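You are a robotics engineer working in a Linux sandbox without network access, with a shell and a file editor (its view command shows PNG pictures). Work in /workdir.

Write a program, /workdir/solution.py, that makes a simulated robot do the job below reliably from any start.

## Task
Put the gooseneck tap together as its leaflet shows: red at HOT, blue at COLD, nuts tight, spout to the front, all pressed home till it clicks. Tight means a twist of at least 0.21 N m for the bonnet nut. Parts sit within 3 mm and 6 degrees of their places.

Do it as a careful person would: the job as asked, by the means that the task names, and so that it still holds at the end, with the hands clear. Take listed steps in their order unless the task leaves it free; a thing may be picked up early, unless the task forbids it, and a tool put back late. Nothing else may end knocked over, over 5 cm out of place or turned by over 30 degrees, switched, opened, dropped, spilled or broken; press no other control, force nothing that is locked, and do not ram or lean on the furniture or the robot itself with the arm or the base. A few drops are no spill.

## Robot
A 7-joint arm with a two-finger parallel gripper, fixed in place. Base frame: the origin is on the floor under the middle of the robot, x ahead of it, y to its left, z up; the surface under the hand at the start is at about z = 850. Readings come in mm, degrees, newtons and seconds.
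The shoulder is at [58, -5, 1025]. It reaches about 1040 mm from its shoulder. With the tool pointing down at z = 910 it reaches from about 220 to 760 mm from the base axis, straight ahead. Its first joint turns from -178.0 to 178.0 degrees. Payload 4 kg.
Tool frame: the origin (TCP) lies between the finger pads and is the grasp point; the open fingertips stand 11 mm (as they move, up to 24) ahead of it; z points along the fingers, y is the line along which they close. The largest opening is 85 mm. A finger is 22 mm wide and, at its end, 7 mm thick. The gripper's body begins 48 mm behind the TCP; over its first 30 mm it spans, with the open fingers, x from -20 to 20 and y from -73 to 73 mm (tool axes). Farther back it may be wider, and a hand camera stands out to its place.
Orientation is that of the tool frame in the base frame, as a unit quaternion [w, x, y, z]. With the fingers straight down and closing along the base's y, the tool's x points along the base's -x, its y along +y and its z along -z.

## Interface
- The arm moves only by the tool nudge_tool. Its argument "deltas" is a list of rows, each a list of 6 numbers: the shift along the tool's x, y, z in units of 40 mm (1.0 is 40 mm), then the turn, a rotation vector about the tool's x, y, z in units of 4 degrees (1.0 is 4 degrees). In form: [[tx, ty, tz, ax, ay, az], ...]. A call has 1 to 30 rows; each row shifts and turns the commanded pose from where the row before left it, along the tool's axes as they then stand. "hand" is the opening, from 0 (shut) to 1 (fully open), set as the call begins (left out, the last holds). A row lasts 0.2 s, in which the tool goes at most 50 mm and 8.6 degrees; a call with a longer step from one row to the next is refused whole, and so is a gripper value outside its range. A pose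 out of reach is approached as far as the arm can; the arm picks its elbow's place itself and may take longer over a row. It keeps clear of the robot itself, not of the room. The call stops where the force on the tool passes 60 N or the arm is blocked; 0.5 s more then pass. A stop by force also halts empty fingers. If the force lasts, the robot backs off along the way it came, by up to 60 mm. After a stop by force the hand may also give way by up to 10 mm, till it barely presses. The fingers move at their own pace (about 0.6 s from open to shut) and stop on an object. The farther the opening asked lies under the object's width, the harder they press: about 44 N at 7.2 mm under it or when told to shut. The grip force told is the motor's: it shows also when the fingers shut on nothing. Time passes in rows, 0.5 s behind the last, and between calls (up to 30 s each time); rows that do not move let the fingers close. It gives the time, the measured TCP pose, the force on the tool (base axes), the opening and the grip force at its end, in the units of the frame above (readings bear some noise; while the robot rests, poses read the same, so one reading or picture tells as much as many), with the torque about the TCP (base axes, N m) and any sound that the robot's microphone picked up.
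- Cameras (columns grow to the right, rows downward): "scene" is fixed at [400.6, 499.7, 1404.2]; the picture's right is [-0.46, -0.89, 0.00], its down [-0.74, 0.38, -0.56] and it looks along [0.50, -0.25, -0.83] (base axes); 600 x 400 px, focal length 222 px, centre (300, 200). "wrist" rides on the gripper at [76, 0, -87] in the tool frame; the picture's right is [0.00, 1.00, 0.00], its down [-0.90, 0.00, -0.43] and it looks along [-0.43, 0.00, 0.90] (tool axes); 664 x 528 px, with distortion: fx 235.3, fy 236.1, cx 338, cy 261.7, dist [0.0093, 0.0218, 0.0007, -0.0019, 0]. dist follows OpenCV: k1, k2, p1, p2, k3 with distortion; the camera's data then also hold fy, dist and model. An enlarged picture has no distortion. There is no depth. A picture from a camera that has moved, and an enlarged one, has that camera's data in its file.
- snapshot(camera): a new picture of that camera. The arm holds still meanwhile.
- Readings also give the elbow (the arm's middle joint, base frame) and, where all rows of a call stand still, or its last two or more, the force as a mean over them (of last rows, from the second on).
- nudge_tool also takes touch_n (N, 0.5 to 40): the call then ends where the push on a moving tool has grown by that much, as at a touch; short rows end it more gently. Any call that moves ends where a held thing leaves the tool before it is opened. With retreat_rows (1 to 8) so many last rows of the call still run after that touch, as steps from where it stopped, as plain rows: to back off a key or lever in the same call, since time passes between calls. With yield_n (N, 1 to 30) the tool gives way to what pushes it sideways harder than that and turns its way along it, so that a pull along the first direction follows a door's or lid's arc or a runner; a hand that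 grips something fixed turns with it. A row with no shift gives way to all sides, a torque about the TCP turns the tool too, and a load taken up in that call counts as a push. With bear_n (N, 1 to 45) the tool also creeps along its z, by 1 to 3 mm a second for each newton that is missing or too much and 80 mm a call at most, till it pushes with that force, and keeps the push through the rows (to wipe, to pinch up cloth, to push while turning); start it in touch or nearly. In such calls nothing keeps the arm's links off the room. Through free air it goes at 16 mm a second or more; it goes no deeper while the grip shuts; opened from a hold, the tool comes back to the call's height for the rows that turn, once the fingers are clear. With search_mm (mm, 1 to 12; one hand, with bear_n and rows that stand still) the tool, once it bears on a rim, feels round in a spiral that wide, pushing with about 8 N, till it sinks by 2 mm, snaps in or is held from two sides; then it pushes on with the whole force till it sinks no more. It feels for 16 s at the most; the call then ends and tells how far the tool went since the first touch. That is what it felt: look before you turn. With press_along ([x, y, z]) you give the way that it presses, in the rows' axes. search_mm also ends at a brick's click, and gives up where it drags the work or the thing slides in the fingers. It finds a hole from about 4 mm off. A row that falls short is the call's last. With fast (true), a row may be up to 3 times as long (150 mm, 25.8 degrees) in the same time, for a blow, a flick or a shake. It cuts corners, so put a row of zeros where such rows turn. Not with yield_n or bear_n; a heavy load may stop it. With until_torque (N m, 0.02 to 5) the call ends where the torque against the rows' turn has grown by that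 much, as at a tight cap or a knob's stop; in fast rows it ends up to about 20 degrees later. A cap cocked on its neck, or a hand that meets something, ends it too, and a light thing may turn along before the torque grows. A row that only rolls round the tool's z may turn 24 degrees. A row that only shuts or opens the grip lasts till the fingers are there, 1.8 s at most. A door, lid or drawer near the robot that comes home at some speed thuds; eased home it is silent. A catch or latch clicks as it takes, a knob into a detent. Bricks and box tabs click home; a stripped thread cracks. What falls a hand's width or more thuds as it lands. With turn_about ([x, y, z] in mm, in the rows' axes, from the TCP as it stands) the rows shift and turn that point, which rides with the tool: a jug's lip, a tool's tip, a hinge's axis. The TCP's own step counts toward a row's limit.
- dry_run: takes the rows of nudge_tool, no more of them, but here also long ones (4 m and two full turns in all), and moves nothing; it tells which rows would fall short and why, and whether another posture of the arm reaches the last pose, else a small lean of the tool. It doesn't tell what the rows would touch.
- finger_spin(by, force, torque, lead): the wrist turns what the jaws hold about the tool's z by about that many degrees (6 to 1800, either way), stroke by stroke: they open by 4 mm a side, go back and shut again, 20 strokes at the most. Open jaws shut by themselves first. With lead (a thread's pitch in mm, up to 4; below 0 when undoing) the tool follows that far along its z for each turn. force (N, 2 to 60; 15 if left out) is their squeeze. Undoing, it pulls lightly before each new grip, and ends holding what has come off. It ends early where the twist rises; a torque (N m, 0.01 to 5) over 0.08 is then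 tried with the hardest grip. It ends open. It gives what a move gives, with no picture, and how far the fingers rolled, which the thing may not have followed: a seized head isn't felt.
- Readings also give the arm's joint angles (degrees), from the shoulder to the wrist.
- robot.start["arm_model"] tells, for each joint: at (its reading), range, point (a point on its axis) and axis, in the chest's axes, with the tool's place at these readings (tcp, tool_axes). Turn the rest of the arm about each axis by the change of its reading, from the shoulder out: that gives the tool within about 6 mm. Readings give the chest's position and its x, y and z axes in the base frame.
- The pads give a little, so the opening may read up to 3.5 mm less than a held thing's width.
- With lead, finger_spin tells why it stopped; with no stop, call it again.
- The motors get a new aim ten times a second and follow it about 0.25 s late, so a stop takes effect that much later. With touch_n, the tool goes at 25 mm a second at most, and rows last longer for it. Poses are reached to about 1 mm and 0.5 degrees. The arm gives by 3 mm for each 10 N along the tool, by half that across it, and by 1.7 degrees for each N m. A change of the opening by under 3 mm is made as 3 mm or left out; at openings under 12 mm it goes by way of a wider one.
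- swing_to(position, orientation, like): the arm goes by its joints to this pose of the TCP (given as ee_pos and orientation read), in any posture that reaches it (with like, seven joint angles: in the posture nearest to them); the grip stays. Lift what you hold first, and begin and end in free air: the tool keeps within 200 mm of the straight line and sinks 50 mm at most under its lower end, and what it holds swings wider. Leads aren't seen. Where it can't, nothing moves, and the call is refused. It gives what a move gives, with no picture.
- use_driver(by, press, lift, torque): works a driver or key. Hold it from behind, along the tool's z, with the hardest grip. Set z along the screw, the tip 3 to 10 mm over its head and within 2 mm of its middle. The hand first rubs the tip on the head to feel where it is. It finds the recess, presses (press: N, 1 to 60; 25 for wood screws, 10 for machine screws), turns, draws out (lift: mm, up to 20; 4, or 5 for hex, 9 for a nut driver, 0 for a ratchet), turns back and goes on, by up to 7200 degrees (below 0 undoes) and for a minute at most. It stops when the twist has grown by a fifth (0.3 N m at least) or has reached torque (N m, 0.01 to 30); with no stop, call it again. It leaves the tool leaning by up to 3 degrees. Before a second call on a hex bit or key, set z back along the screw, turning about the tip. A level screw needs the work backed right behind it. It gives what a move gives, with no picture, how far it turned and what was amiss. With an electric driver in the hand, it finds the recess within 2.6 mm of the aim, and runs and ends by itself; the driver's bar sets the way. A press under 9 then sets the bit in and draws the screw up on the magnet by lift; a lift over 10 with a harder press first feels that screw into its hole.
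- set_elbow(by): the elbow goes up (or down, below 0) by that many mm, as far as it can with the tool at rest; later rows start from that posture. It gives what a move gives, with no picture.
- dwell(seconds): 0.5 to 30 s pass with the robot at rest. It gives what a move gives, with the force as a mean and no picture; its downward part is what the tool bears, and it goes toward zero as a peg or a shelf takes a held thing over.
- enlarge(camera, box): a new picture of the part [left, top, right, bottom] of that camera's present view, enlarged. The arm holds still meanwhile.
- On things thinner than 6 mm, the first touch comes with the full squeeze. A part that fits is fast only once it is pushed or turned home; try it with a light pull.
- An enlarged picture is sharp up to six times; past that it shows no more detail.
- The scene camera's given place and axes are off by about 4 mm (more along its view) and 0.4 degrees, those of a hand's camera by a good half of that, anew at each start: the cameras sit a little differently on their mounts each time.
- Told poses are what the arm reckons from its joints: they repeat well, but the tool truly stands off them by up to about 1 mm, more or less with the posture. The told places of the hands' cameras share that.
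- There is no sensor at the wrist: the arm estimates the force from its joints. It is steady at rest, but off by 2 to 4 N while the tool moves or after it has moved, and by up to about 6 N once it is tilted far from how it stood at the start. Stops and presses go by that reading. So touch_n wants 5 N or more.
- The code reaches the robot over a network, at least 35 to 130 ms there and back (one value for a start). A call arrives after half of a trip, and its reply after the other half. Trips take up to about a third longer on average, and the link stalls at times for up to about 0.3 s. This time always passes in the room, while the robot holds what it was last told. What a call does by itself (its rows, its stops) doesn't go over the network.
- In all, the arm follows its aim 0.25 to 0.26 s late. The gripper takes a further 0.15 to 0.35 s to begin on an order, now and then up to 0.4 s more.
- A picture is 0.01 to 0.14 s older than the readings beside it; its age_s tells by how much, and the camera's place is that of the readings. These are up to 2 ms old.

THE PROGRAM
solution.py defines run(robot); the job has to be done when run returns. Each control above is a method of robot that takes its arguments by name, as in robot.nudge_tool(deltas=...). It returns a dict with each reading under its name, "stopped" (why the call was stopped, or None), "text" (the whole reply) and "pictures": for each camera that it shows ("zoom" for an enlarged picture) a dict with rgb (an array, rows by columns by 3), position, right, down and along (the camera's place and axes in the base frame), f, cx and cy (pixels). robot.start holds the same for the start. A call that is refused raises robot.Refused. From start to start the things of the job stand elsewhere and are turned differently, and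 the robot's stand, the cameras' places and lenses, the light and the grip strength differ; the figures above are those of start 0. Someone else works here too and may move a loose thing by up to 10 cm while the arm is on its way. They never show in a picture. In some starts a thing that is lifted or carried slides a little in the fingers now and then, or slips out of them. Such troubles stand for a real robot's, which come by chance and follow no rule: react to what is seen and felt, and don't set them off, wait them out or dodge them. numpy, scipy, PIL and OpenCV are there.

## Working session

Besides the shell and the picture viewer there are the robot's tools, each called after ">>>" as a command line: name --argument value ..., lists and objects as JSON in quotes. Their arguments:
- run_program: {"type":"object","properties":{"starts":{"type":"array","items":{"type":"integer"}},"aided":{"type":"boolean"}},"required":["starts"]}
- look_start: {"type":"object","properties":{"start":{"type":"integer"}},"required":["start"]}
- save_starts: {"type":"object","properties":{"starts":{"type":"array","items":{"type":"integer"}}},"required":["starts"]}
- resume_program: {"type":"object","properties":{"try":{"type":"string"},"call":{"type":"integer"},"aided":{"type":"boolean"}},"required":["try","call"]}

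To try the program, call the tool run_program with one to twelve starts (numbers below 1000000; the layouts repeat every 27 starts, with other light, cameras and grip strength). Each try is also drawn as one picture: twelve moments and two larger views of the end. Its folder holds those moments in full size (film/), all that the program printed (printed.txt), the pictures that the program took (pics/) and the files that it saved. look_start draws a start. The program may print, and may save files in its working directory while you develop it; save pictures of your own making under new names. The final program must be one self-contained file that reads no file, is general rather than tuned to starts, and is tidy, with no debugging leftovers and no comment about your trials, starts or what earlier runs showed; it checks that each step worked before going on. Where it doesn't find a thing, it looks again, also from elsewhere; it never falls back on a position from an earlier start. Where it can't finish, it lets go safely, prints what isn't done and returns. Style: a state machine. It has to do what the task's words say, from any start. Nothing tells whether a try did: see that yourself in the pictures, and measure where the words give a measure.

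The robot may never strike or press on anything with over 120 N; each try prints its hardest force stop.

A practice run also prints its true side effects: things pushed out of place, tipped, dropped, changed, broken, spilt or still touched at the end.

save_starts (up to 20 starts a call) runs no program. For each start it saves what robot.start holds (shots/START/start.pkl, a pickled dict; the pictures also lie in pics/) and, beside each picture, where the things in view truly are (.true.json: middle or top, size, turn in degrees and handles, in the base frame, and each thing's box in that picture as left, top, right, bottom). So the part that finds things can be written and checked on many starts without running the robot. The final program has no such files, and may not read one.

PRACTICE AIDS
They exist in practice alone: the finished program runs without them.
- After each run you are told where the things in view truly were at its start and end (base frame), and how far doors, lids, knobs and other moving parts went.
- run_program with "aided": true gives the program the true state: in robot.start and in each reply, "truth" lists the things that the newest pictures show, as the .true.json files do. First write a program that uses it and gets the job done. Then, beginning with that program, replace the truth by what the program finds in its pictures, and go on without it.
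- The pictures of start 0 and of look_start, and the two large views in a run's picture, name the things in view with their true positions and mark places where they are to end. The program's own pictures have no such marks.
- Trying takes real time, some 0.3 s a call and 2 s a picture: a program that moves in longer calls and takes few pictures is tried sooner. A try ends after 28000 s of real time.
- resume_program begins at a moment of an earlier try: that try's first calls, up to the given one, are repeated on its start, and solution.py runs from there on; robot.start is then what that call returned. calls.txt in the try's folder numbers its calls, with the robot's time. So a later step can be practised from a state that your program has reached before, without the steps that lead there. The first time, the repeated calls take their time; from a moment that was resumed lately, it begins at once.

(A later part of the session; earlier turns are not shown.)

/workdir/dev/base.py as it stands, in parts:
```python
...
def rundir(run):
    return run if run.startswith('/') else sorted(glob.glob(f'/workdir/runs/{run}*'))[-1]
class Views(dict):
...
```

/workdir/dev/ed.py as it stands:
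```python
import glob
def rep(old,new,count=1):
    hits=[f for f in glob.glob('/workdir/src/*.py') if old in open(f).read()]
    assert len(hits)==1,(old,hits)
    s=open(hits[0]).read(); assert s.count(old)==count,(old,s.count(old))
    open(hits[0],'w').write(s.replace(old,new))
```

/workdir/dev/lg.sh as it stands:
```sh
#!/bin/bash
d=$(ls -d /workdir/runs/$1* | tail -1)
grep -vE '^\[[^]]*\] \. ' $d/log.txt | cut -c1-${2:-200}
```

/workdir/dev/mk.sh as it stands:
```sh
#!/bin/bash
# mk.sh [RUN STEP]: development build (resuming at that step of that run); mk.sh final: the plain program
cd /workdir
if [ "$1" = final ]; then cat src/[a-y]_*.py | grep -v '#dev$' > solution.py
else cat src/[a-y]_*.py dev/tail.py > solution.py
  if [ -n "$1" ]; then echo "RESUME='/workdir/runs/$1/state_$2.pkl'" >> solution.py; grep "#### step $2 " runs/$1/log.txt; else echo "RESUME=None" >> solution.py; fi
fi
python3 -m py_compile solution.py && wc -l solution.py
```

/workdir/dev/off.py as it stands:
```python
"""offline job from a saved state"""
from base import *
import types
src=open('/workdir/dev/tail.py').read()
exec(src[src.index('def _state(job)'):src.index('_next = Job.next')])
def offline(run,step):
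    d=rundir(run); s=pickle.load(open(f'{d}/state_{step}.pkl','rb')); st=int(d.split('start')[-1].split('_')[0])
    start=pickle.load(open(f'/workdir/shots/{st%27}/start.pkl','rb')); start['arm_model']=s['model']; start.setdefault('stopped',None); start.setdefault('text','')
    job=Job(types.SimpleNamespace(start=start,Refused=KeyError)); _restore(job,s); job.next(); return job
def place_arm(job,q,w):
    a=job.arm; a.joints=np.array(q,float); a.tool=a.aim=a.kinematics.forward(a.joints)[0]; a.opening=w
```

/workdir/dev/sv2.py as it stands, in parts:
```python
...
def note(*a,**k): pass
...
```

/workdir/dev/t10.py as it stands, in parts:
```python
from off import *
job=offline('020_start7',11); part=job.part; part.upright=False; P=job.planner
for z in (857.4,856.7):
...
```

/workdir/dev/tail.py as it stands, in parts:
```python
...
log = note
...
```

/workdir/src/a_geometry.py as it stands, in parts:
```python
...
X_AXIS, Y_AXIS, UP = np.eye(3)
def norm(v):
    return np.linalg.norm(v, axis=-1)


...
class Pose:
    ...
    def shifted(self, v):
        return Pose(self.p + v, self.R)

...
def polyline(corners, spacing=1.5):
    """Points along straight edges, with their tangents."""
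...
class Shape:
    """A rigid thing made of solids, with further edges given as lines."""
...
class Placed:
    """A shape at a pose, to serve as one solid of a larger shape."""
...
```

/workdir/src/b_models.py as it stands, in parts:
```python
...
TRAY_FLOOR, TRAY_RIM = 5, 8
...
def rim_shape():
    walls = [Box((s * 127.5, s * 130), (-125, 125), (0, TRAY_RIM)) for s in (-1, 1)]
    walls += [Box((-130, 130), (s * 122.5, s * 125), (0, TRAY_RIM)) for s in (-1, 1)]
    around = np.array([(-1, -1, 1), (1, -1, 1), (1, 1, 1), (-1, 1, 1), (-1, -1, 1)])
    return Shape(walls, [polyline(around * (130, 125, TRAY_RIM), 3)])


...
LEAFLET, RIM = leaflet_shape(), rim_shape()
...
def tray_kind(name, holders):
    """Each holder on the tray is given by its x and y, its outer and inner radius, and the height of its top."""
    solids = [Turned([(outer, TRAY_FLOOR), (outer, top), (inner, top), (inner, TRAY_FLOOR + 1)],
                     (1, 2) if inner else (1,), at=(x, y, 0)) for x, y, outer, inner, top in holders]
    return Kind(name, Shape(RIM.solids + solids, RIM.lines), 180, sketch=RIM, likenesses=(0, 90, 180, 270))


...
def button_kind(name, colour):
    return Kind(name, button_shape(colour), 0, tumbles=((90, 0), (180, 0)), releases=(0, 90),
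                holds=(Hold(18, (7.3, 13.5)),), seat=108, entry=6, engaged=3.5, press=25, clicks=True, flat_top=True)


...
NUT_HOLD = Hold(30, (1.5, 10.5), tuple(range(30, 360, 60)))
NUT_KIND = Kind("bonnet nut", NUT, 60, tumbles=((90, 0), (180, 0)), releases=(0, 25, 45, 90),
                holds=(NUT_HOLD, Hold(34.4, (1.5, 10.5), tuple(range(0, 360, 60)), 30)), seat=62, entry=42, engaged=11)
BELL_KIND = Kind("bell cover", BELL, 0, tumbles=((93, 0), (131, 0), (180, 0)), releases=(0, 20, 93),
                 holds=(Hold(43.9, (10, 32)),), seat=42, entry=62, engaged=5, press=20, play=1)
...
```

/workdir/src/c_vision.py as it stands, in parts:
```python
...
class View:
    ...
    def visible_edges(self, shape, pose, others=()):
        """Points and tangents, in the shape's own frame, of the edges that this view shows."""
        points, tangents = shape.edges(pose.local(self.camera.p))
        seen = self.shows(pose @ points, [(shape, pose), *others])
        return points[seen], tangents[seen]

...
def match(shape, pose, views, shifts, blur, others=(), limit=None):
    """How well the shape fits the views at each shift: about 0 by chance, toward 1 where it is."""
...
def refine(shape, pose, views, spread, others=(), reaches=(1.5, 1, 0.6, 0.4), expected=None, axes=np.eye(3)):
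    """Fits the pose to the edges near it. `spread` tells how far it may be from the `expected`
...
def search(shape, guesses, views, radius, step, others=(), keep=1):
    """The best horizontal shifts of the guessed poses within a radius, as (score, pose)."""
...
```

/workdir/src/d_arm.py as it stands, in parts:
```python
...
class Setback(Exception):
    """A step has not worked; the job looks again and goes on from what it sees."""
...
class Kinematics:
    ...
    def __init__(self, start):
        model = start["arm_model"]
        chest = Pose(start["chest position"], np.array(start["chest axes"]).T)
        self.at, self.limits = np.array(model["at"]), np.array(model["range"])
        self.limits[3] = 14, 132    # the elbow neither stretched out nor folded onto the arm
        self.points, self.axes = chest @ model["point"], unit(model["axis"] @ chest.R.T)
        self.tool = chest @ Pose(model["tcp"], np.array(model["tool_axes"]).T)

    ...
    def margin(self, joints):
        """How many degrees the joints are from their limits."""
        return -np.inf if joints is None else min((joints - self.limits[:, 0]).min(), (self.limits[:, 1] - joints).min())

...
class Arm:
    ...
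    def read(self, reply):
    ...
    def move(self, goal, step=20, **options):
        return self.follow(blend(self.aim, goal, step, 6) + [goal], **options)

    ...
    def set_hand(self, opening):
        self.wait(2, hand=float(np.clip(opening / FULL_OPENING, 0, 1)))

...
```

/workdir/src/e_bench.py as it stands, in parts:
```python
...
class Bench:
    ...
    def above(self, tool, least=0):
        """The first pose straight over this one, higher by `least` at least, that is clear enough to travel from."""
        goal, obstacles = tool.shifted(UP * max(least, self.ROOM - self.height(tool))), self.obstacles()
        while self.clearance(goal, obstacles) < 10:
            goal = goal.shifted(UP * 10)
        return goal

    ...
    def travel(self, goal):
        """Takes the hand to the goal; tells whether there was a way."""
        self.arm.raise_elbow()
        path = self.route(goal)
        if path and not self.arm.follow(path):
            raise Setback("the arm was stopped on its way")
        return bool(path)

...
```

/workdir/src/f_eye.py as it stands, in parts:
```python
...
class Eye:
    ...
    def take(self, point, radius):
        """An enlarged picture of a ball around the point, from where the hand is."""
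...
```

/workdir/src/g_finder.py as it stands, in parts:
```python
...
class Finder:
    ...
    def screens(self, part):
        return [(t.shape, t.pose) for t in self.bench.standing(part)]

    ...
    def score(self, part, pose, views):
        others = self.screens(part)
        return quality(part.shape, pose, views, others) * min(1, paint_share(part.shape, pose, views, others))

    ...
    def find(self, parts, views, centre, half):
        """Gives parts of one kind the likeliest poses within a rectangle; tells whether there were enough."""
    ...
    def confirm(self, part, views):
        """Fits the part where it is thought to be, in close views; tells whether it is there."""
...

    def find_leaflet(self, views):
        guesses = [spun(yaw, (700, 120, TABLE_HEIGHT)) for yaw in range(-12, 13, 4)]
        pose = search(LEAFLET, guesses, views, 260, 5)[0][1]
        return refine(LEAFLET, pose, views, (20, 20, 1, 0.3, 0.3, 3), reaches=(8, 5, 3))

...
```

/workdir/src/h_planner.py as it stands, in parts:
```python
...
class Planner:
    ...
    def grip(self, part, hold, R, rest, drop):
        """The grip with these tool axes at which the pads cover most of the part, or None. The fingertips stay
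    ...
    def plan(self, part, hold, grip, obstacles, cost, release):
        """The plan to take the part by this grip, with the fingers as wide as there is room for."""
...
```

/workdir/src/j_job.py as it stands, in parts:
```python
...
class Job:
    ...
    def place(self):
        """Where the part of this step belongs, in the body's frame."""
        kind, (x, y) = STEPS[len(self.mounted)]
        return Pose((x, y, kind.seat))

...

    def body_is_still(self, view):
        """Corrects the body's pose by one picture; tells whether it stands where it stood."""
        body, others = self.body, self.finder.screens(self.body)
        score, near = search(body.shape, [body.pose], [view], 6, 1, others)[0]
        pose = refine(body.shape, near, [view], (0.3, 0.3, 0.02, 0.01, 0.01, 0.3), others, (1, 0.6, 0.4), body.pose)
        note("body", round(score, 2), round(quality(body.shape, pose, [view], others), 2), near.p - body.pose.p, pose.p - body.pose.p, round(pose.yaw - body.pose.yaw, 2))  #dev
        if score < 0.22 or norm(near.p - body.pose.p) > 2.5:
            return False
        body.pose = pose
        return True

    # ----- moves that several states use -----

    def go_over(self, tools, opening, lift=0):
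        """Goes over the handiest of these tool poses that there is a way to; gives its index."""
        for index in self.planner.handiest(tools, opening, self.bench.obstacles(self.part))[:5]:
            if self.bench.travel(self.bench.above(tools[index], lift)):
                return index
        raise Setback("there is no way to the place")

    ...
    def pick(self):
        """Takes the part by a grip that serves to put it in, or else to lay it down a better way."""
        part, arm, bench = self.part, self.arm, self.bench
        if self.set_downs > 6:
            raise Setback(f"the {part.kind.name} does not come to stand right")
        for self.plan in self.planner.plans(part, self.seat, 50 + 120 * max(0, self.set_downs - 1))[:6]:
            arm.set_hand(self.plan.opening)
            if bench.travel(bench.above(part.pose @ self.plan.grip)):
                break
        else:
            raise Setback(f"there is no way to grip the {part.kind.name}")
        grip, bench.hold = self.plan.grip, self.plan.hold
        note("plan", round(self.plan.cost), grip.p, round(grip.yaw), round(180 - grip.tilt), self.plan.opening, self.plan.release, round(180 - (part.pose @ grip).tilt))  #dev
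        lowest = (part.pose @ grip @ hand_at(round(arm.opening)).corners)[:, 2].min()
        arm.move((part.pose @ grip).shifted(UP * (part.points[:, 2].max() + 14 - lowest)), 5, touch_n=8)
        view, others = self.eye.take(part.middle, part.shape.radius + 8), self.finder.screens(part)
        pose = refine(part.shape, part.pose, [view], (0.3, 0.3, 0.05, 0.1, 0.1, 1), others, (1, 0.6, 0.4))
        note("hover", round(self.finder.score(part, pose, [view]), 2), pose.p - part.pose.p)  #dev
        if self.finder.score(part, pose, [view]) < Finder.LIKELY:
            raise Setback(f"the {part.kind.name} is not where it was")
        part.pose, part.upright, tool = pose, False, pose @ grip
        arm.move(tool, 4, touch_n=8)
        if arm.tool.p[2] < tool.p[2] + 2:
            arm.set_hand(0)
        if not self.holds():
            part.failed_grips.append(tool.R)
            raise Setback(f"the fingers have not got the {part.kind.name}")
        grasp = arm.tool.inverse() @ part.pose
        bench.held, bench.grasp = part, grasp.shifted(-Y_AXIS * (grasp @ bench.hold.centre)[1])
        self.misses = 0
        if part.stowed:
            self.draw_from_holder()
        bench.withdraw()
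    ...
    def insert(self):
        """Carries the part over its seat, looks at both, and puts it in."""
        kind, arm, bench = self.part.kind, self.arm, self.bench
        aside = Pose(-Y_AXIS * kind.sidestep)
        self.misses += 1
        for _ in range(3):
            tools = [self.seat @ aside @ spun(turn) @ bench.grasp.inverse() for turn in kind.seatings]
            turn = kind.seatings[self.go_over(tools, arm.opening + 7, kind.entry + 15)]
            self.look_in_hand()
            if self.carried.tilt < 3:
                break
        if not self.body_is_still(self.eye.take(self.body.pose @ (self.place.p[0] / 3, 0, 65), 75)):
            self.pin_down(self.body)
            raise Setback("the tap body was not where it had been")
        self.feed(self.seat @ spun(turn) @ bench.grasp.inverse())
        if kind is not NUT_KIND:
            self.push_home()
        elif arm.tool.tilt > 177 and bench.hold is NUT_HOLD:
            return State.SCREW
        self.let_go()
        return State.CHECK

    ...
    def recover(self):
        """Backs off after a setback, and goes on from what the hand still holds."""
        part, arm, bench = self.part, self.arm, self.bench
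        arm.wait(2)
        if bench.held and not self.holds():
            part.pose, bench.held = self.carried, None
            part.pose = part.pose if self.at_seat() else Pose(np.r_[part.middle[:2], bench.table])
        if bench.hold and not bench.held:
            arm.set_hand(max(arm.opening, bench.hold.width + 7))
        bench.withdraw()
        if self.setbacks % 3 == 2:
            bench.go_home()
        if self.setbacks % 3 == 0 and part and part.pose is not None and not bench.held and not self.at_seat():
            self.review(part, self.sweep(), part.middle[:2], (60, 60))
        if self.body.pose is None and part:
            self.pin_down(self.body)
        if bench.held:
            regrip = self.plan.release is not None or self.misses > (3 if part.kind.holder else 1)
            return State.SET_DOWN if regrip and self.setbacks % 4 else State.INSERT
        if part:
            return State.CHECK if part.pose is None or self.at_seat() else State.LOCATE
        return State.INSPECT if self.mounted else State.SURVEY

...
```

```bash
cd /workdir/dev; cat > /tmp/e.py <<'EOF'
from ed import rep
rep('''        view, others = self.eye.take(part.middle, part.shape.radius + 8), self.finder.screens(part)
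        pose = refine(part.shape, part.pose, [view], (0.3, 0.3, 0.05, 0.1, 0.1, 1), others, (1, 0.6, 0.4))
        note("hover", round(self.finder.score(part, pose, [view]), 2), pose.p - part.pose.p)  #dev
        if self.finder.score(part, pose, [view]) < Finder.LIKELY:
            raise Setback(f"the {part.kind.name} is not where it was")
        part.pose, part.upright, tool = pose, False, pose @ grip
        arm.move(tool, 4, touch_n=8)
        if arm.tool.p[2] < tool.p[2] + 2:
            arm.set_hand(0)
''','''        if not self.finder.still_there(part, self.eye.take(part.middle, part.shape.radius + 8)):
            raise Setback(f"the {part.kind.name} is not where it was")
        part.upright, tool = False, part.pose @ grip
        if not arm.move(tool, 4, touch_n=8):
            arm.move(arm.aim.shifted(UP))
        if arm.tool.p[2] < tool.p[2] + np.ptp(bench.hold.span) / 2 + 1:
            arm.set_hand(0)
''')
rep('''        if not self.body_is_still(self.eye.take(self.body.pose @ (self.place.p[0] / 3, 0, 65), 75)):
''','''        if not self.finder.still_there(self.body, self.eye.take(self.body.pose @ (self.place.p[0] / 3, 0, 65), 75)):
''')
s=open('/workdir/src/j_job.py').read()
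a=s.index('    def body_is_still'); b=s.index('    # ----- moves that several')
s=s[:a]+s[b:]
open('/workdir/src/j_job.py','w').write(s)
rep('''    def find_leaflet(self, views):
''','''    def still_there(self, part, view):
        """Corrects the part's pose by one close picture, unless other things hide it; tells whether it has stayed."""
        shape, others = part.shape, self.screens(part)
        if len(view.visible_edges(shape, part.pose, others)[0]) < 0.4 * len(view.visible_edges(shape, part.pose)[0]):
            return True
        near = search(shape, [part.pose], [view], 3, 0.75, others)[0][1]
        pose = refine(shape, near, [view], (0.3, 0.3, 0.05, 0.02, 0.02, 50 / shape.radius ** 1.1), others, (1, 0.6, 0.4), part.pose)
        note("still", part.kind.name, round(self.score(part, pose, [view]), 2), near.p - part.pose.p, pose.p - part.pose.p, round(pose.yaw - part.pose.yaw, 2))  #dev
        if self.score(part, pose, [view]) < self.LIKELY:
            return False
        part.pose = pose
        return True

    def find_leaflet(self, views):
''')
rep("tumbles=((90, 0), (180, 0)), releases=(0, 90),","tumbles=((90, 0), (180, 0)), releases=(0, 90, 180),")
rep("releases=(0, 25, 45, 90),","releases=(0, 25, 45, 90, 180),")
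rep("releases=(0, 20, 93),","releases=(0, 20, 93, 180),")
rep('''        self.limits[3] = 14, 132    # the elbow neither stretched out nor folded onto the arm
''','''        self.limits[1, 0] = -20     # the upper arm not leaning far back
        self.limits[3] = 14, 132    # the elbow neither stretched out nor folded onto the arm
''')
rep('''        if self.setbacks % 3 == 2:
''','''        if self.setbacks % 3 == 2 or arm.kinematics.margin(arm.joints) < 3:
''')
rep('''            if bench.travel(bench.above(part.pose @ self.plan.grip)):
                break
''','''            if bench.travel(bench.above(part.pose @ self.plan.grip)):
                break
            part.failed_grips.append(part.pose.R @ self.plan.grip.R)
''')
rep('''    return Shape(walls, [polyline(around * (130, 125, TRAY_RIM), 3)])''','''    return Shape(walls, [polyline(around * (130, 125, TRAY_RIM), 3)], spacing=2)''')
rep('''Shape(RIM.solids + solids, RIM.lines)''','''Shape([Placed(RIM, Pose())] + solids)''')
EOF
PYTHONPATH=. python3 /tmp/e.py; cd ..; dev/mk.sh; cd dev; cat > t9.py <<'EOF'
from off import *
import re
for run in ('020_start14','020_start0','020_start26','020_start7'):
    V=Views(run); lines=open(rundir(run)+'/log.txt').read().split('\n'); step=0
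    for i,l in enumerate(lines):
        m=re.search(r'#### step (\d+)',l)
        if m and int(m[1])<12: step=int(m[1]); job=offline(run,step); last=[]
        m=re.match(r'\[(\d+) .*\. picture',l)
        if m: last=last[-2:]+[int(m[1])]
        if '] body ' in l and step%4==0:
            print('   was',l[:100]); job.finder.still_there(job.body,V[last[-1]])
        if ' hover ' in l and step>=10 and run in('020_start14','020_start0'):
            part=job.part; part.upright=False; part.pose=None
            job.finder.find([part],[V[last[0]],V[last[1]]],V[last[0]].point[:2],(20,20))
            if part.pose is None: continue
            job.finder.confirm(part,[V[last[0]],V[last[1]]])
            print('   was',l[:100], job.finder.still_there(part,V[last[2]]))
EOF
python3 t9.py | grep -v '^find\|^confirm'
```

```text
1919 solution.pyTraceback (most recent call last):
  File "/workdir/dev/t9.py", line 9, in <module>
    if m: last=last[-2:]+[int(m[1])]
               ^^^^
NameError: name 'last' is not defined. Did you mean: 'list'?
```

```bash
cd /workdir/dev; sed -i 's/; step=0$/; step=0; last=[]/' t9.py; python3 t9.py | grep -v '^find\|^confirm'
```

```text
   was [45 315s] body 0.64 0.76 [0. 0. 0.] [-0.04 0.35 -0.] -0.05
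still tap body 0.67 [0.   0.75 0.  ] [-0.03  0.35 -0.  ] -0.05
   was [160 867s] body 0.67 0.69 [0. 0. 0.] [-0.12 0.13 0.] 0.11
still tap body 0.59 [0. 0. 0.] [-0.11  0.13  0.01] 0.1
   was [274 1141s] body 0.64 0.6 [0. 0. 0.] [-0.16 -0.22 0.] -0.01
still tap body 0.56 [0. 0. 0.] [-0.16 -0.21  0.  ] -0.01
still hot button 0.79 [-0.75  0.75  0.  ] [-0.33  0.36  0.02] 0.78
   was [376 1395s] hover 0.79 [-0.34 0.36 0.02] True
still hot button 0.75 [0.  1.5 0. ] [-0.21  1.24 -0.01] -359.65
   was [393 1428s] hover -0.02 [-0.22 -0.41 0.] True
still hot button 0.73 [0.  1.5 0. ] [-0.24  1.23 -0.  ] -0.02
   was [404 1447s] hover -0.04 [-0.22 -0.37 0.] True
still hot button 0.89 [0.   0.75 0.  ] [ 0.08  0.86 -0.02] -0.25
   was [417 1473s] hover 0.89 [0.08 0.85 -0.02] True
still hot button 0.9 [0. 0. 0.] [ 0.3   0.38 -0.  ] 0.0
   was [434 1505s] hover 0.9 [0.3 0.38 -0.] True
still cold button 0.75 [-0.75  0.    0.  ] [-0.73 -0.19  0.03] -0.0
   was [461 1562s] hover 0.75 [-0.73 -0.19 0.03] True
   was [46 321s] body 0.61 0.74 [0. 0. 0.] [0.27 -0.37 0.] -0.03
still tap body 0.67 [ 0.   -0.75  0.  ] [ 0.26 -0.37  0.  ] -0.03
   was [158 870s] body 0.6 0.63 [0. 0. 0.] [-0.16 0.05 0.] 0.15
still tap body 0.5 [0. 0. 0.] [-0.17  0.05  0.  ] 0.14
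   was [287 1163s] body 0.62 0.59 [0. 0. 0.] [-0.09 -0.07 0.] 0.02
still tap body 0.57 [0. 0. 0.] [-0.08 -0.06  0.  ] 0.02
still hot button 0.89 [1.5  0.75 0.  ] [ 1.11  0.6  -0.09] -0.86
   was [391 1398s] hover 0.89 [1.13 0.54 -0.09] True
still hot button 0.86 [0. 0. 0.] [ 0.22 -0.19 -0.01] 0.0
   was [408 1434s] hover 0.82 [0.23 -0.19 -0.01] True
still cold button 0.39 [0. 0. 0.] [-0.15  0.44 -0.  ] 1.32
   was [446 1527s] hover 0.38 [-0.16 0.3 -0.] True
still cold button 0.83 [0.75 0.75 0.  ] [0.4  0.56 0.03] 0.0
   was [464 1564s] hover 0.83 [0.39 0.56 0.03] True
still cold button 0.75 [0.   0.75 0.  ] [-0.07  0.37  0.  ] 0.0
   was [482 1600s] hover 0.76 [-0.07 0.36 0.] True
   was [46 324s] body 0.69 0.75 [0. 0. 0.] [0.26 0.02 -0.] -0.13
still tap body 0.68 [0. 0. 0.] [ 0.25  0.02 -0.01] -0.11
   was [193 893s] body 0.7 0.7 [0. 0. 0.] [0.1 -0.15 -0.] 0.16
still tap body 0.59 [0. 0. 0.] [ 0.1  -0.15 -0.01] 0.15
   was [322 1182s] body 0.52 0.53 [0. 0. 0.] [0.29 0.1 -0.] 0.2
still tap body 0.49 [0.   0.75 0.  ] [0.25 0.37 0.  ] -0.07
   was [46 315s] body 0.57 0.64 [0. 0. 0.] [-0.01 -0.2 0.] -0.03
still tap body 0.34 [0. 0. 0.] [-0.06 -0.18  0.  ] -0.03
   was [166 836s] body 0.53 0.6 [0. 0. 0.] [-0.07 -0.24 -0.] -0.07
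still tap body 0.36 [ 0.   -0.75  0.  ] [-0.07 -0.23 -0.  ] -0.06
   was [301 1160s] body 0.6 0.53 [-1. 0. 0.] [-0.58 0.12 -0.] 0.25
still tap body 0.51 [-0.75  0.    0.  ] [-0.56  0.08 -0.  ] 0.21
```

```bash
cd /workdir/dev; cat > /tmp/e.py <<'EOF'
from ed import rep
rep('''        near = search(shape, [part.pose], [view], 3, 0.75, others)[0][1]
        pose = refine(shape, near, [view], (0.3, 0.3, 0.05, 0.02, 0.02, 50 / shape.radius ** 1.1), others, (1, 0.6, 0.4), part.pose)
''','''        near = search(shape, [part.pose], [view], 6, 0.75, others)[0][1]
        spread = 0.3, 0.3, 0.05, 0.02, 0.02, 30 / shape.radius
        pose = refine(shape, near, [view], spread, others, (1, 0.6, 0.4), part.pose)
''')
rep('''        if self.score(part, pose, [view]) < self.LIKELY:
            return False
''','''        if self.score(part, pose, [view]) < self.LIKELY or norm(near.p - part.pose.p) > 3:
            return False
''')
EOF
PYTHONPATH=. python3 /tmp/e.py; cd ..; dev/mk.sh
```

```text
1920 solution.py
```

>>> run_program --starts '[34,28,29,30,31,32]'

```text
start 34: the program ran to its end; ended at 1247 s after 523 calls; force stops 0; side effects: none; picture: runs/021_start34/film.png
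truly, at the start (base frame, mm): tap body middle [408.0, 13.0, 885.0], turned 173.0 degrees; hot cartridge middle [342.0, 324.0, 886.0], turned 123.0 degrees; bell cover middle [514.0, 306.0, 877.0], turned 45.0 degrees; cold cartridge middle [342.0, 227.0, 881.0], turned 102.0 degrees; bell cover middle [474.0, 471.0, 877.0], turned -93.0 degrees; drain pull rod middle [411.0, 460.0, 894.0], turned -90.0 degrees; bonnet nut middle [450.0, 315.0, 862.0], turned -90.0 degrees; cross handle middle [352.0, -171.0, 867.0], turned 87.0 degrees; hot button middle [595.0, -275.0, 859.0], turned -88.0 degrees; bonnet nut middle [431.0, 410.0, 862.0], turned -169.0 degrees; cross handle middle [468.0, -305.0, 867.0], turned -38.0 degrees; cold button middle [337.0, -35.0, 857.0], turned -152.0 degrees; gooseneck spout middle [528.0, -194.0, 924.0], turned 0.0 degrees; tap trim tray middle [450.0, -210.0, 863.0], turned -90.0 degrees; gooseneck tap leaflet middle [709.0, 17.0, 983.0], turned -90.0 degrees; jewelry tray middle [670.0, -450.0, 858.0], turned -90.0 degrees
truly, at the end (base frame, mm): tap body middle [408.0, 14.0, 885.0], turned 173.0 degrees; bell cover middle [459.0, 7.0, 914.0], turned 37.0 degrees; bell cover middle [358.0, 21.0, 914.0], turned -100.0 degrees; drain pull rod middle [405.0, -6.0, 931.0], turned -87.0 degrees; cross handle middle [459.0, 7.0, 952.0], turned 83.0 degrees; hot button middle [459.0, 7.0, 966.0], turned -43.0 degrees; cross handle middle [358.0, 20.0, 952.0], turned -97.0 degrees; cold button middle [337.0, -35.0, 857.0], turned -152.0 degrees; gooseneck spout middle [412.0, 46.0, 962.0], turned 173.0 degrees; tap trim tray middle [450.0, -210.0, 863.0], turned -90.0 degrees; gooseneck tap leaflet middle [709.0, 17.0, 983.0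], turned -90.0 degrees
truly, parts that move: saturday lid of the weekly pill box turns from 0 (shut) to 120 (open) degrees: -0 at the start, -0 to -0 on the way, -0 at the end; friday lid of the weekly pill box turns from 0 (shut) to 120 (open) degrees: -0 at the start, -0 to -0 on the way, -0 at the end; uv sanitizer start button slides from 0 (shut) to 3 (open) mm: -0 at the start, -0 to -0 on the way, -0 at the end
!! SETBACK PICK cold button there is no way to grip the cold button
!! SETBACK PICK cold button there is no way to grip the cold button
!! SETBACK PICK cold button there is no way to grip the cold button
!! SETBACK PICK cold button there is no way to grip the cold button
!! SETBACK PICK cold button there is no way to grip the cold button
!! SETBACK PICK cold button there is no way to grip the cold button
!! SETBACK PICK cold button there is no way to grip the cold button
!! SETBACK PICK cold button there is no way to grip the cold button
!! SETBACK PICK cold button there is no way to grip the cold button
!! SETBACK PICK cold button there is no way to grip the cold button
!! SETBACK PICK cold button there is no way to grip the cold button
Stopped, because there is no way to grip the cold button. Not done: cold button.

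start 28: the program ran to its end; ended at 949 s after 394 calls; force stops 0; side effects: none; picture: runs/021_start28/film.png
truly, at the start (base frame, mm): tap body middle [577.0, 83.0, 885.0], turned 124.0 degrees; hot cartridge middle [451.0, 269.0, 886.0], turned -82.0 degrees; bell cover middle [649.0, 300.0, 877.0], turned -156.0 degrees; cold cartridge middle [495.0, 307.0, 886.0], turned -4.0 degrees; bell cover middle [646.0, 439.0, 877.0], turned 159.0 degrees; drain pull rod middle [509.0, 410.0, 894.0], turned -90.0 degrees; bonnet nut middle [540.0, 285.0, 862.0], turned 109.0 degrees; cross handle middle [428.0, -140.0, 863.0], turned 21.0 degrees; hot button middle [635.0, -351.0, 862.0], turned 153.0 degrees; bonnet nut middle [550.0, 335.0, 862.0], turned -90.0 degrees; cross handle middle [505.0, -198.0, 867.0], turned -91.0 degrees; cold button middle [494.0, -349.0, 862.0], turned 77.0 degrees; gooseneck spout middle [629.0, -270.0, 924.0], turned -2.0 degrees; tap parts tray middle [550.0, 340.0, 864.0], turned -90.0 degrees; gooseneck tap leaflet middle [812.0, 79.0, 983.0], turned -91.0 degrees
truly, at the end (base frame, mm): tap body middle [577.0, 83.0, 885.0], turned 124.0 degrees; bell cover middle [605.0, 41.0, 914.0], turned 168.0 degrees; bell cover middle [549.0, 126.0, 914.0], turned -157.0 degrees; drain pull rod middle [561.0, 72.0, 931.0], turned -97.0 degrees; cross handle middle [606.0, 40.0, 952.0], turned -57.0 degrees; hot button middle [605.0, 40.0, 966.0], turned 157.0 degrees; cross handle middle [548.0, 125.0, 952.0], turned 34.0 degrees; cold button middle [548.0, 125.0, 966.0], turned 81.0 degrees; gooseneck spout middle [604.0, 101.0, 962.0], turned 124.0 degrees; tap parts tray middle [549.0, 340.0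, 864.0], turned -90.0 degrees; gooseneck tap leaflet middle [812.0, 79.0, 983.0], turned -91.0 degrees
truly, parts that move: saturday lid of the weekly pill box turns from 0 (shut) to 120 (open) degrees: -0 at the start, -0 to -0 on the way, -0 at the end; friday lid of the weekly pill box turns from 0 (shut) to 120 (open) degrees: -0 at the start, -0 to -0 on the way, -0 at the end
The tap is put together.

start 29: the program ran to its end; ended at 1127 s after 465 calls; force stops 0; side effects: none; picture: runs/021_start29/film.png
truly, at the start (base frame, mm): tap body middle [583.0, 109.0, 885.0], turned -104.0 degrees; hot cartridge middle [377.0, 192.0, 881.0], turned 39.0 degrees; bell cover middle [596.0, 358.0, 877.0], turned -54.0 degrees; cold cartridge middle [456.0, 284.0, 881.0], turned -52.0 degrees; bell cover middle [582.0, 511.0, 877.0], turned 113.0 degrees; drain pull rod middle [461.0, 510.0, 894.0], turned -90.0 degrees; bonnet nut middle [500.0, 365.0, 862.0], turned -90.0 degrees; cross handle middle [428.0, -85.0, 867.0], turned -90.0 degrees; hot button middle [358.0, -42.0, 859.0], turned -92.0 degrees; bonnet nut middle [509.0, 513.0, 862.0], turned -172.0 degrees; cross handle middle [470.0, -218.0, 867.0], turned -41.0 degrees; cold button middle [478.0, -10.0, 859.0], turned -175.0 degrees; gooseneck spout middle [578.0, -144.0, 924.0], turned 0.0 degrees; tap parts tray middle [500.0, 440.0, 864.0], turned -90.0 degrees; gooseneck tap leaflet middle [765.0, 140.0, 983.0], turned -90.0 degrees
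truly, at the end (base frame, mm): tap body middle [582.0, 109.0, 885.0], turned -104.0 degrees; bell cover middle [595.0, 158.0, 914.0], turned -58.0 degrees; bell cover middle [570.0, 60.0, 914.0], turned 128.0 degrees; drain pull rod middle [604.0, 104.0, 931.0], turned -86.0 degrees; cross handle middle [595.0, 158.0, 952.0], turned -104.0 degrees; hot button middle [595.0, 158.0, 966.0], turned -55.0 degrees; cross handle middle [570.0, 60.0, 952.0], turned -105.0 degrees; cold button middle [570.0, 59.0, 966.0], turned 96.0 degrees; gooseneck spout middle [551.0, 117.0, 962.0], turned -104.0 degrees; gooseneck tap leaflet middle [765.0, 140.0, 983.0], turned -90.0 degrees; tap parts tray middle [500.0, 440.0, 864.0], turned -90.0 degrees
truly, parts that move: saturday lid of the weekly pill box turns from 0 (shut) to 120 (open) degrees: -0 at the start, -0 to -0 on the way, -0 at the end; friday lid of the weekly pill box turns from 0 (shut) to 120 (open) degrees: -0 at the start, -0 to -0 on the way, -0 at the end
The tap is put together.

start 30: the program ran to its end; ended at 1551 s after 500 calls; force stops 0; side effects: none; picture: runs/021_start30/film.png
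truly, at the start (base frame, mm): tap body middle [536.0, 119.0, 885.0], turned 10.0 degrees; hot cartridge middle [523.0, 391.0, 886.0], turned 162.0 degrees; bell cover middle [661.0, 332.0, 877.0], turned -148.0 degrees; cold cartridge middle [430.0, 326.0, 881.0], turned 82.0 degrees; bell cover middle [609.0, 511.0, 877.0], turned -88.0 degrees; drain pull rod middle [530.0, 507.0, 894.0], turned -91.0 degrees; bonnet nut middle [566.0, 361.0, 862.0], turned -91.0 degrees; cross handle middle [528.0, -264.0, 867.0], turned -164.0 degrees; hot button middle [462.0, -256.0, 862.0], turned 0.0 degrees; bonnet nut middle [585.0, 433.0, 862.0], turned -19.0 degrees; cross handle middle [546.0, -53.0, 867.0], turned 52.0 degrees; cold button middle [427.0, -165.0, 866.0], turned -82.0 degrees; gooseneck spout middle [630.0, -153.0, 924.0], turned -3.0 degrees
truly, at the end (base frame, mm): tap body middle [537.0, 118.0, 885.0], turned 9.0 degrees; bell cover middle [487.0, 111.0, 914.0], turned -39.0 degrees; bell cover middle [590.0, 123.0, 935.0], turned -86.0 degrees; drain pull rod middle [529.0, 507.0, 894.0], turned -91.0 degrees; cross handle middle [528.0, -264.0, 867.0], turned -164.0 degrees; cross handle middle [546.0, -53.0, 867.0], turned 52.0 degrees; gooseneck spout middle [630.0, -153.0, 924.0], turned -3.0 degrees; saturday lid of the weekly pill box middle [682.0, 635.0, 874.0], turned to -0.0 degrees (shut 0.0, open 120.0); friday lid of the weekly pill box middle [682.0, 667.0, 874.0], turned to -0.0 degrees (shut 0.0, open 120.0); thursday lid of the weekly pill box middle [682.0, 699.0, 874.0], turned to -0.0 degrees (shut 0.0, open 120.0); wednesday lid of the weekly pill box middle [682.0, 730.0, 874.0], turned to -0.0 degrees (shut 0.0, open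 120.0); weekly pill box middle [685.0, 730.0, 861.0], turned -90.0 degrees; tuesday lid of the weekly pill box middle [682.0, 762.0, 874.0], turned to -0.0 degrees (shut 0.0, open 120.0); monday lid of the weekly pill box middle [682.0, 794.0, 874.0], turned to -0.0 degrees (shut 0.0, open 120.0); new brush head middle [862.0, 600.0, 892.0], turned 90.0 degrees; sunday lid of the weekly pill box middle [682.0, 826.0, 874.0], turned to -0.0 degrees (shut 0.0, open 120.0)
truly, parts that move: saturday lid of the weekly pill box turns from 0 (shut) to 120 (open) degrees: -0 at the start, -0 to -0 on the way, -0 at the end; friday lid of the weekly pill box turns from 0 (shut) to 120 (open) degrees: -0 at the start, -0 to -0 on the way, -0 at the end; thursday lid of the weekly pill box turns from 0 (shut) to 120 (open) degrees: -0 at the start, -0 to -0 on the way, -0 at the end; uv sanitizer start button slides from 0 (shut) to 3 (open) mm: -0 at the start, -0 to -0 on the way, -0 at the end; wednesday lid of the weekly pill box turns from 0 (shut) to 120 (open) degrees: -0 at the start, -0 to -0 on the way, -0 at the end; tuesday lid of the weekly pill box turns from 0 (shut) to 120 (open) degrees: -0 at the start, -0 to -0 on the way, -0 at the end; monday lid of the weekly pill box turns from 0 (shut) to 120 (open) degrees: -0 at the start, -0 to -0 on the way, -0 at the end; sunday lid of the weekly pill box turns from 0 (shut) to 120 (open) degrees: -0 at the start, -0 to -0 on the way, -0 at the end
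!! SETBACK PICK bell cover the bell cover is not where it was
!! SETBACK PICK bell cover the fingers have not got the bell cover
!! SETBACK PICK bell cover the bell cover is not where it was
!! SETBACK PICK bell cover there is no way to grip the bell cover
!! SETBACK PICK bell cover there is no way to grip the bell cover
!! SETBACK LOCATE bell cover there is no place to look from
!! SETBACK LOCATE bell cover there is no place to look from
!! SETBACK LOCATE bell cover there is no place to look from
!! SETBACK LOCATE bell cover there is no place to look from
!! SETBACK PICK bell cover the bell cover is not where it was
!! SETBACK PICK bell cover the fingers have not got the bell cover
Stopped, because the fingers have not got the bell cover. Not done: bell cover, pull rod, spout, cross handle, cross handle, hot button, cold button.

start 31: the program ran to its end; ended at 1269 s after 541 calls; force stops 1, the hardest at 60 N; side effects: none; picture: runs/021_start31/film.png
truly, at the start (base frame, mm): tap body middle [517.0, 209.0, 885.0], turned 155.0 degrees; hot cartridge middle [377.0, 183.0, 881.0], turned -144.0 degrees; bell cover middle [578.0, 415.0, 877.0], turned -90.0 degrees; cold cartridge middle [362.0, 299.0, 881.0], turned 130.0 degrees; bell cover middle [542.0, 538.0, 877.0], turned -90.0 degrees; drain pull rod middle [461.0, 560.0, 894.0], turned -90.0 degrees; bonnet nut middle [500.0, 415.0, 862.0], turned -90.0 degrees; cross handle middle [410.0, -21.0, 867.0], turned -138.0 degrees; hot button middle [538.0, -177.0, 862.0], turned 135.0 degrees; bonnet nut middle [500.0, 485.0, 862.0], turned -90.0 degrees; cross handle middle [363.0, -161.0, 863.0], turned -83.0 degrees; cold button middle [523.0, -43.0, 862.0], turned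 98.0 degrees; gooseneck spout middle [582.0, -79.0, 924.0], turned -3.0 degrees; tap parts tray middle [500.0, 490.0, 864.0], turned -90.0 degrees
truly, at the end (base frame, mm): tap body middle [517.0, 209.0, 885.0], turned 156.0 degrees; bell cover middle [565.0, 187.0, 914.0], turned 17.0 degrees; bell cover middle [471.0, 230.0, 914.0], turned -136.0 degrees; drain pull rod middle [509.0, 190.0, 931.0], turned -85.0 degrees; cross handle middle [471.0, 230.0, 952.0], turned -115.0 degrees; hot button middle [564.0, 187.0, 966.0], turned 115.0 degrees; cross handle middle [564.0, 187.0, 952.0], turned -25.0 degrees; cold button middle [471.0, 230.0, 966.0], turned -178.0 degrees; gooseneck spout middle [531.0, 238.0, 962.0], turned 155.0 degrees; tap parts tray middle [500.0, 490.0, 864.0], turned -90.0 degrees; gooseneck tap leaflet middle [765.0, 190.0, 983.0], turned -90.0 degrees
truly, parts that move: saturday lid of the weekly pill box turns from 0 (shut) to 120 (open) degrees: -0 at the start, -0 to -0 on the way, -0 at the end; friday lid of the weekly pill box turns from 0 (shut) to 120 (open) degrees: -0 at the start, -0 to -0 on the way, -0 at the end
!! SETBACK INSERT bell cover the arm was stopped on its way
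!! SETBACK PICK cross handle the cross handle has slipped out
!! SETBACK INSERT cold button the arm was stopped on its way
!! SETBACK PICK cold button the cold button is not where it was
!! SETBACK PICK cold button the cold button is not where it was
!! SETBACK PICK cold button the fingers have not got the cold button
The tap is put together.

start 32: the program ran to its end; ended at 677 s after 350 calls; force stops 0; side effects: none; picture: runs/021_start32/film.png
truly, at the start (base frame, mm): tap body middle [491.0, 67.0, 885.0], turned 77.0 degrees; hot cartridge middle [394.0, 187.0, 881.0], turned 73.0 degrees; bell cover middle [526.0, 293.0, 877.0], turned -111.0 degrees; cold cartridge middle [361.0, 80.0, 881.0], turned -148.0 degrees; bell cover middle [534.0, 386.0, 877.0], turned 25.0 degrees; drain pull rod middle [411.0, 460.0, 894.0], turned -90.0 degrees; bonnet nut middle [454.0, 328.0, 862.0], turned -117.0 degrees; cross handle middle [345.0, -233.0, 867.0], turned -24.0 degrees; hot button middle [539.0, -122.0, 862.0], turned 38.0 degrees; bonnet nut middle [450.0, 385.0, 862.0], turned -90.0 degrees; cross handle middle [433.0, -309.0, 867.0], turned -96.0 degrees; cold button middle [355.0, -311.0, 862.0], turned 163.0 degrees; gooseneck spout middle [534.0, -197.0, 924.0], turned 3.0 degrees; tap parts tray middle [450.0, 390.0, 864.0], turned -90.0 degrees; gooseneck tap leaflet middle [715.0, 90.0, 983.0], turned -90.0 degrees; saturday lid of the weekly pill box middle [582.0, 585.0, 874.0], turned to -0.0 degrees (shut 0.0, open 120.0)
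truly, at the end (base frame, mm): tap body middle [491.0, 67.0, 885.0], turned 77.0 degrees; hot cartridge middle [480.0, 18.0, 923.0], turned -103.0 degrees; bell cover middle [526.0, 293.0, 877.0], turned -111.0 degrees; cold cartridge middle [503.0, 117.0, 923.0], turned -98.0 degrees; bell cover middle [534.0, 386.0, 877.0], turned 25.0 degrees; drain pull rod middle [411.0, 460.0, 894.0], turned -90.0 degrees; bonnet nut middle [440.0, 320.0, 862.0], turned -90.0 degrees; cross handle middle [345.0, -233.0, 867.0], turned -24.0 degrees; hot button middle [539.0, -122.0, 862.0], turned 38.0 degrees; bonnet nut middle [450.0, 385.0, 862.0], turned -90.0 degrees; cross handle middle [433.0, -309.0, 867.0], turned -96.0 degrees; cold button middle [355.0, -311.0, 862.0], turned 163.0 degrees; gooseneck spout middle [534.0, -197.0, 924.0], turned 3.0 degrees; tap parts tray middle [450.0, 390.0, 864.0], turned -90.0 degrees; saturday lid of the weekly pill box middle [582.0, 585.0, 874.0], turned to -0.0 degrees (shut 0.0, open 120.0); gooseneck tap leaflet middle [715.0, 90.0, 983.0], turned -90.0 degrees
truly, parts that move: saturday lid of the weekly pill box turns from 0 (shut) to 120 (open) degrees: -0 at the start, -0 to -0 on the way, -0 at the end; friday lid of the weekly pill box turns from 0 (shut) to 120 (open) degrees: -0 at the start, -0 to -0 on the way, -0 at the end
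!! SETBACK INSERT bonnet nut the arm was stopped on its way
!! SETBACK PICK bonnet nut the bonnet nut does not come to stand right
!! SETBACK PICK bonnet nut the bonnet nut does not come to stand right
!! SETBACK PICK bonnet nut the bonnet nut does not come to stand right
!! SETBACK PICK bonnet nut the bonnet nut does not come to stand right
!! SETBACK PICK bonnet nut the bonnet nut does not come to stand right
!! SETBACK PICK bonnet nut the bonnet nut does not come to stand right
!! SETBACK PICK bonnet nut the bonnet nut does not come to stand right
!! SETBACK PICK bonnet nut the bonnet nut does not come to stand right
!! SETBACK PICK bonnet nut the bonnet nut does not come to stand right
!! SETBACK PICK bonnet nut the bonnet nut does not come to stand right
Stopped, because the bonnet nut does not come to stand right. Not done: bonnet nut, bonnet nut, bell cover, bell cover, pull rod, spout, cross handle, cross handle, hot button, cold button.
```

```bash
cd /workdir; dev/lg.sh 021_start30 190 | awk '/#### step 5/,0' | head -62
```

```text
[187 975s] #### step 5 after call 187
[187 975s] == LOCATE bell cover
[191 983s] confirm bell cover 0.61 [607.4 511.5 877.6] -0.1 1.2 | truth off [-1.6 0.5 0.6] yaw -88.0 tilt 0
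[191 983s] == PICK bell cover
[193 995s] plan 58 [-0.74 -0.27 35.05] -160 24 56.9 None 23
[195 996s] still bell cover 0.54 [-0.75 0. 0.] [-0.41 -0.12 -0.01] 0.03
[198 1003s] == INSERT bell cover
[200 1010s] in hand [(0.63, ([-0.2, 0., 0.6]), ([0., 0.1, 0.2])), (0.59, ([-0.7, 0., 1.1]), ([0., 0.2, 0.3])), (0.51, ([-0.6, 0.1, 1.2]), ([0., 0.4, 0.]))]
[201 1012s] still tap body 0.47 [-0.75 0. 0.] [-0.26 0.15 0.] -0.1
[204 1017s] at entry [0.45 0.35 65.43] 0.2
[205 1022s] touch at gap 29.9 [1.14 0.23 29.93]
[207 1068s] touch at gap -1.8 [1.58 1.08 -1.76]
[208 1072s] pressed to gap -2.0 [1.75 1.25 -1.95] 0
[211 1080s] == CHECK bell cover
[215 1088s] confirm tap body 0.68 [536.6 119. 902.2] 8.9 0.0 | truth off [0.6 0. 17.2] yaw 10.0 tilt 0
[215 1088s] check again 0.14 [0.15 0.38 2.82]
[220 1101s] check 0.12 [0.15 -0.35 24.19] 0.9 0.0 False False
[220 1101s] == LOCATE bell cover
[224 1120s] confirm bell cover 0.33 [587.7 129.7 912.7] -0.0 0.0 | truth off [-73.3 -202.3 35.7] yaw -148.0 tilt 0
[228 1140s] confirm bell cover 0.26 [588.5 129.1 913.1] -83.6 93.0 | truth off [-72.5 -202.9 36.1] yaw -148.0 tilt 0
[232 1161s] find bell cover [(0.34, ([674., 201., 873.]), 131), (0.33, ([682., 193., 874.]), 128), (0.32, ([674., 213., 873.]), 131)]
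[236 1181s] confirm bell cover 0.1 [693. 208.1 872.9] -179.7 93.0 | truth off [32. -123.9 -4.1] yaw -148.0 tilt 0
[236 1189s] find bell cover [(0.33, ([682., 193., 874.]), 128), (0.32, ([674., 213., 873.]), 131), (0.32, ([674., 217., 873.]), 131)]
[240 1213s] confirm bell cover 0.12 [692.3 206.2 866.1] -180.6 93.0 | truth off [31.3 -125.8 -10.9] yaw -148.0 tilt 0
[240 1221s] find bell cover [(0.32, ([674., 213., 873.]), 131), (0.32, ([674., 217., 873.]), 131), (0.27, ([590., 121., 912.]), 180)]
[244 1245s] confirm bell cover 0.12 [692.7 192.7 873.6] -182.7 93.0 | truth off [31.7 -139.3 -3.4] yaw -148.0 tilt 0
[244 1252s] find bell cover [(0.27, ([590., 121., 912.]), 180), (0.2, ([466., 177., 872.]), 93), (0.2, ([458., 175., 870.]), 93)]
[248 1277s] confirm bell cover 0.26 [586.7 119.8 912.4] -0.0 180.0 | truth off [-74.3 -212.2 35.4] yaw -148.0 tilt 0
[248 1287s] find bell cover [(0.2, ([466., 177., 872.]), 93), (0.2, ([458., 175., 870.]), 93), (0.2, ([516., 185., 870.]), 93)]
[264 1365s] find bell cover [(0.6, ([777., -332., 873.]), 131), (0.44, ([676., 652., 872.]), 134), (0.42, ([675., 648., 872.]), 134)]
[269 1399s] confirm bell cover 0.23 [738.8 -317.4 874.8] -99.4 93.0 | truth off [77.8 -649.4 -2.2] yaw -148.0 tilt 0
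[269 1432s] find bell cover [(0.44, ([676., 652., 872.]), 134), (0.42, ([675., 648., 872.]), 134), (0.32, ([629., 640., 874.]), 131)]
[273 1461s] confirm bell cover 0.45 [681.7 628.5 866.9] -88.9 93.0 | truth off [72.7 117.5 -10.1] yaw -88.0 tilt 0
[277 1477s] confirm bell cover 0.37 [682. 626.7 868.3] -90.5 93.0 | truth off [73. 115.7 -8.7] yaw -88.0 tilt 0
[277 1477s] == PICK bell cover
[279 1485s] plan 111 [-5.26 0. 29.1] 0 33 56.9 0 60
[281 1487s] still bell cover 0.11 [-3. 1.5 0.] [-0.65 0.93 0.01] -2.61
[281 1487s] !! SETBACK PICK bell cover the bell cover is not where it was
[281 1487s] == RECOVER bell cover
[284 1489s] == LOCATE bell cover
[289 1507s] confirm bell cover 0.37 [681.2 628.5 869.9] -179.6 89.2 | truth off [72.2 117.5 -7.1] yaw -88.0 tilt 0
[289 1507s] == PICK bell cover
[291 1515s] plan 106 [-2.25 0. 34.89] 0 30 56.9 None 59
[293 1517s] still bell cover 0.22 [0.75 2.25 0.] [0.48 0.83 0.] -2.62
[295 1520s] !! SETBACK PICK bell cover the fingers have not got the bell cover
[295 1520s] == RECOVER bell cover
[300 1527s] == LOCATE bell cover
[304 1540s] confirm bell cover 0.37 [681.6 628.5 870.5] -179.9 89.4 | truth off [72.6 117.5 -6.5] yaw -88.0 tilt 0
[304 1540s] == PICK bell cover
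[306 1547s] plan 166 [-2.25 0. 34.89] 0 30 56.9 None 59
[308 1549s] still bell cover 0.18 [0.75 3. 0.] [0.36 0.9 0.] -2.79
[308 1549s] !! SETBACK PICK bell cover the bell cover is not where it was
[308 1549s] == RECOVER bell cover
[327 1575s] find bell cover [(0.26, ([704., 568., 873.]), 132), (0.26, ([704., 577., 873.]), 132), (0.22, ([633., 583., 873.]), 93)]
[327 1575s] == LOCATE bell cover
[331 1593s] confirm bell cover 0.18 [686.6 597.4 869.4] -88.4 93.0 | truth off [77.6 86.4 -7.6] yaw -88.0 tilt 0
[335 1610s] find bell cover [(0.39, ([681., 688., 872.]), 94), (0.37, ([681., 658., 873.]), 94), (0.32, ([682., 676., 871.]), 94)]
[339 1628s] confirm bell cover 0.3 [680.5 674.4 874.1] 0.2 89.6 | truth off [71.5 163.4 -2.9] yaw -88.0 tilt 0
[339 1639s] find bell cover [(0.37, ([681., 658., 873.]), 94), (0.32, ([682., 676., 871.]), 94), (0.17, ([658., 583., 874.]), 93)]
[343 1656s] confirm bell cover 0.31 [680.9 660.6 870.1] 0.1 89.6 | truth off [71.9 149.6 -6.9] yaw -88.0 tilt 0
[343 1656s] == PICK bell cover
[343 1657s] !! SETBACK PICK bell cover there is no way to grip the bell cover
```

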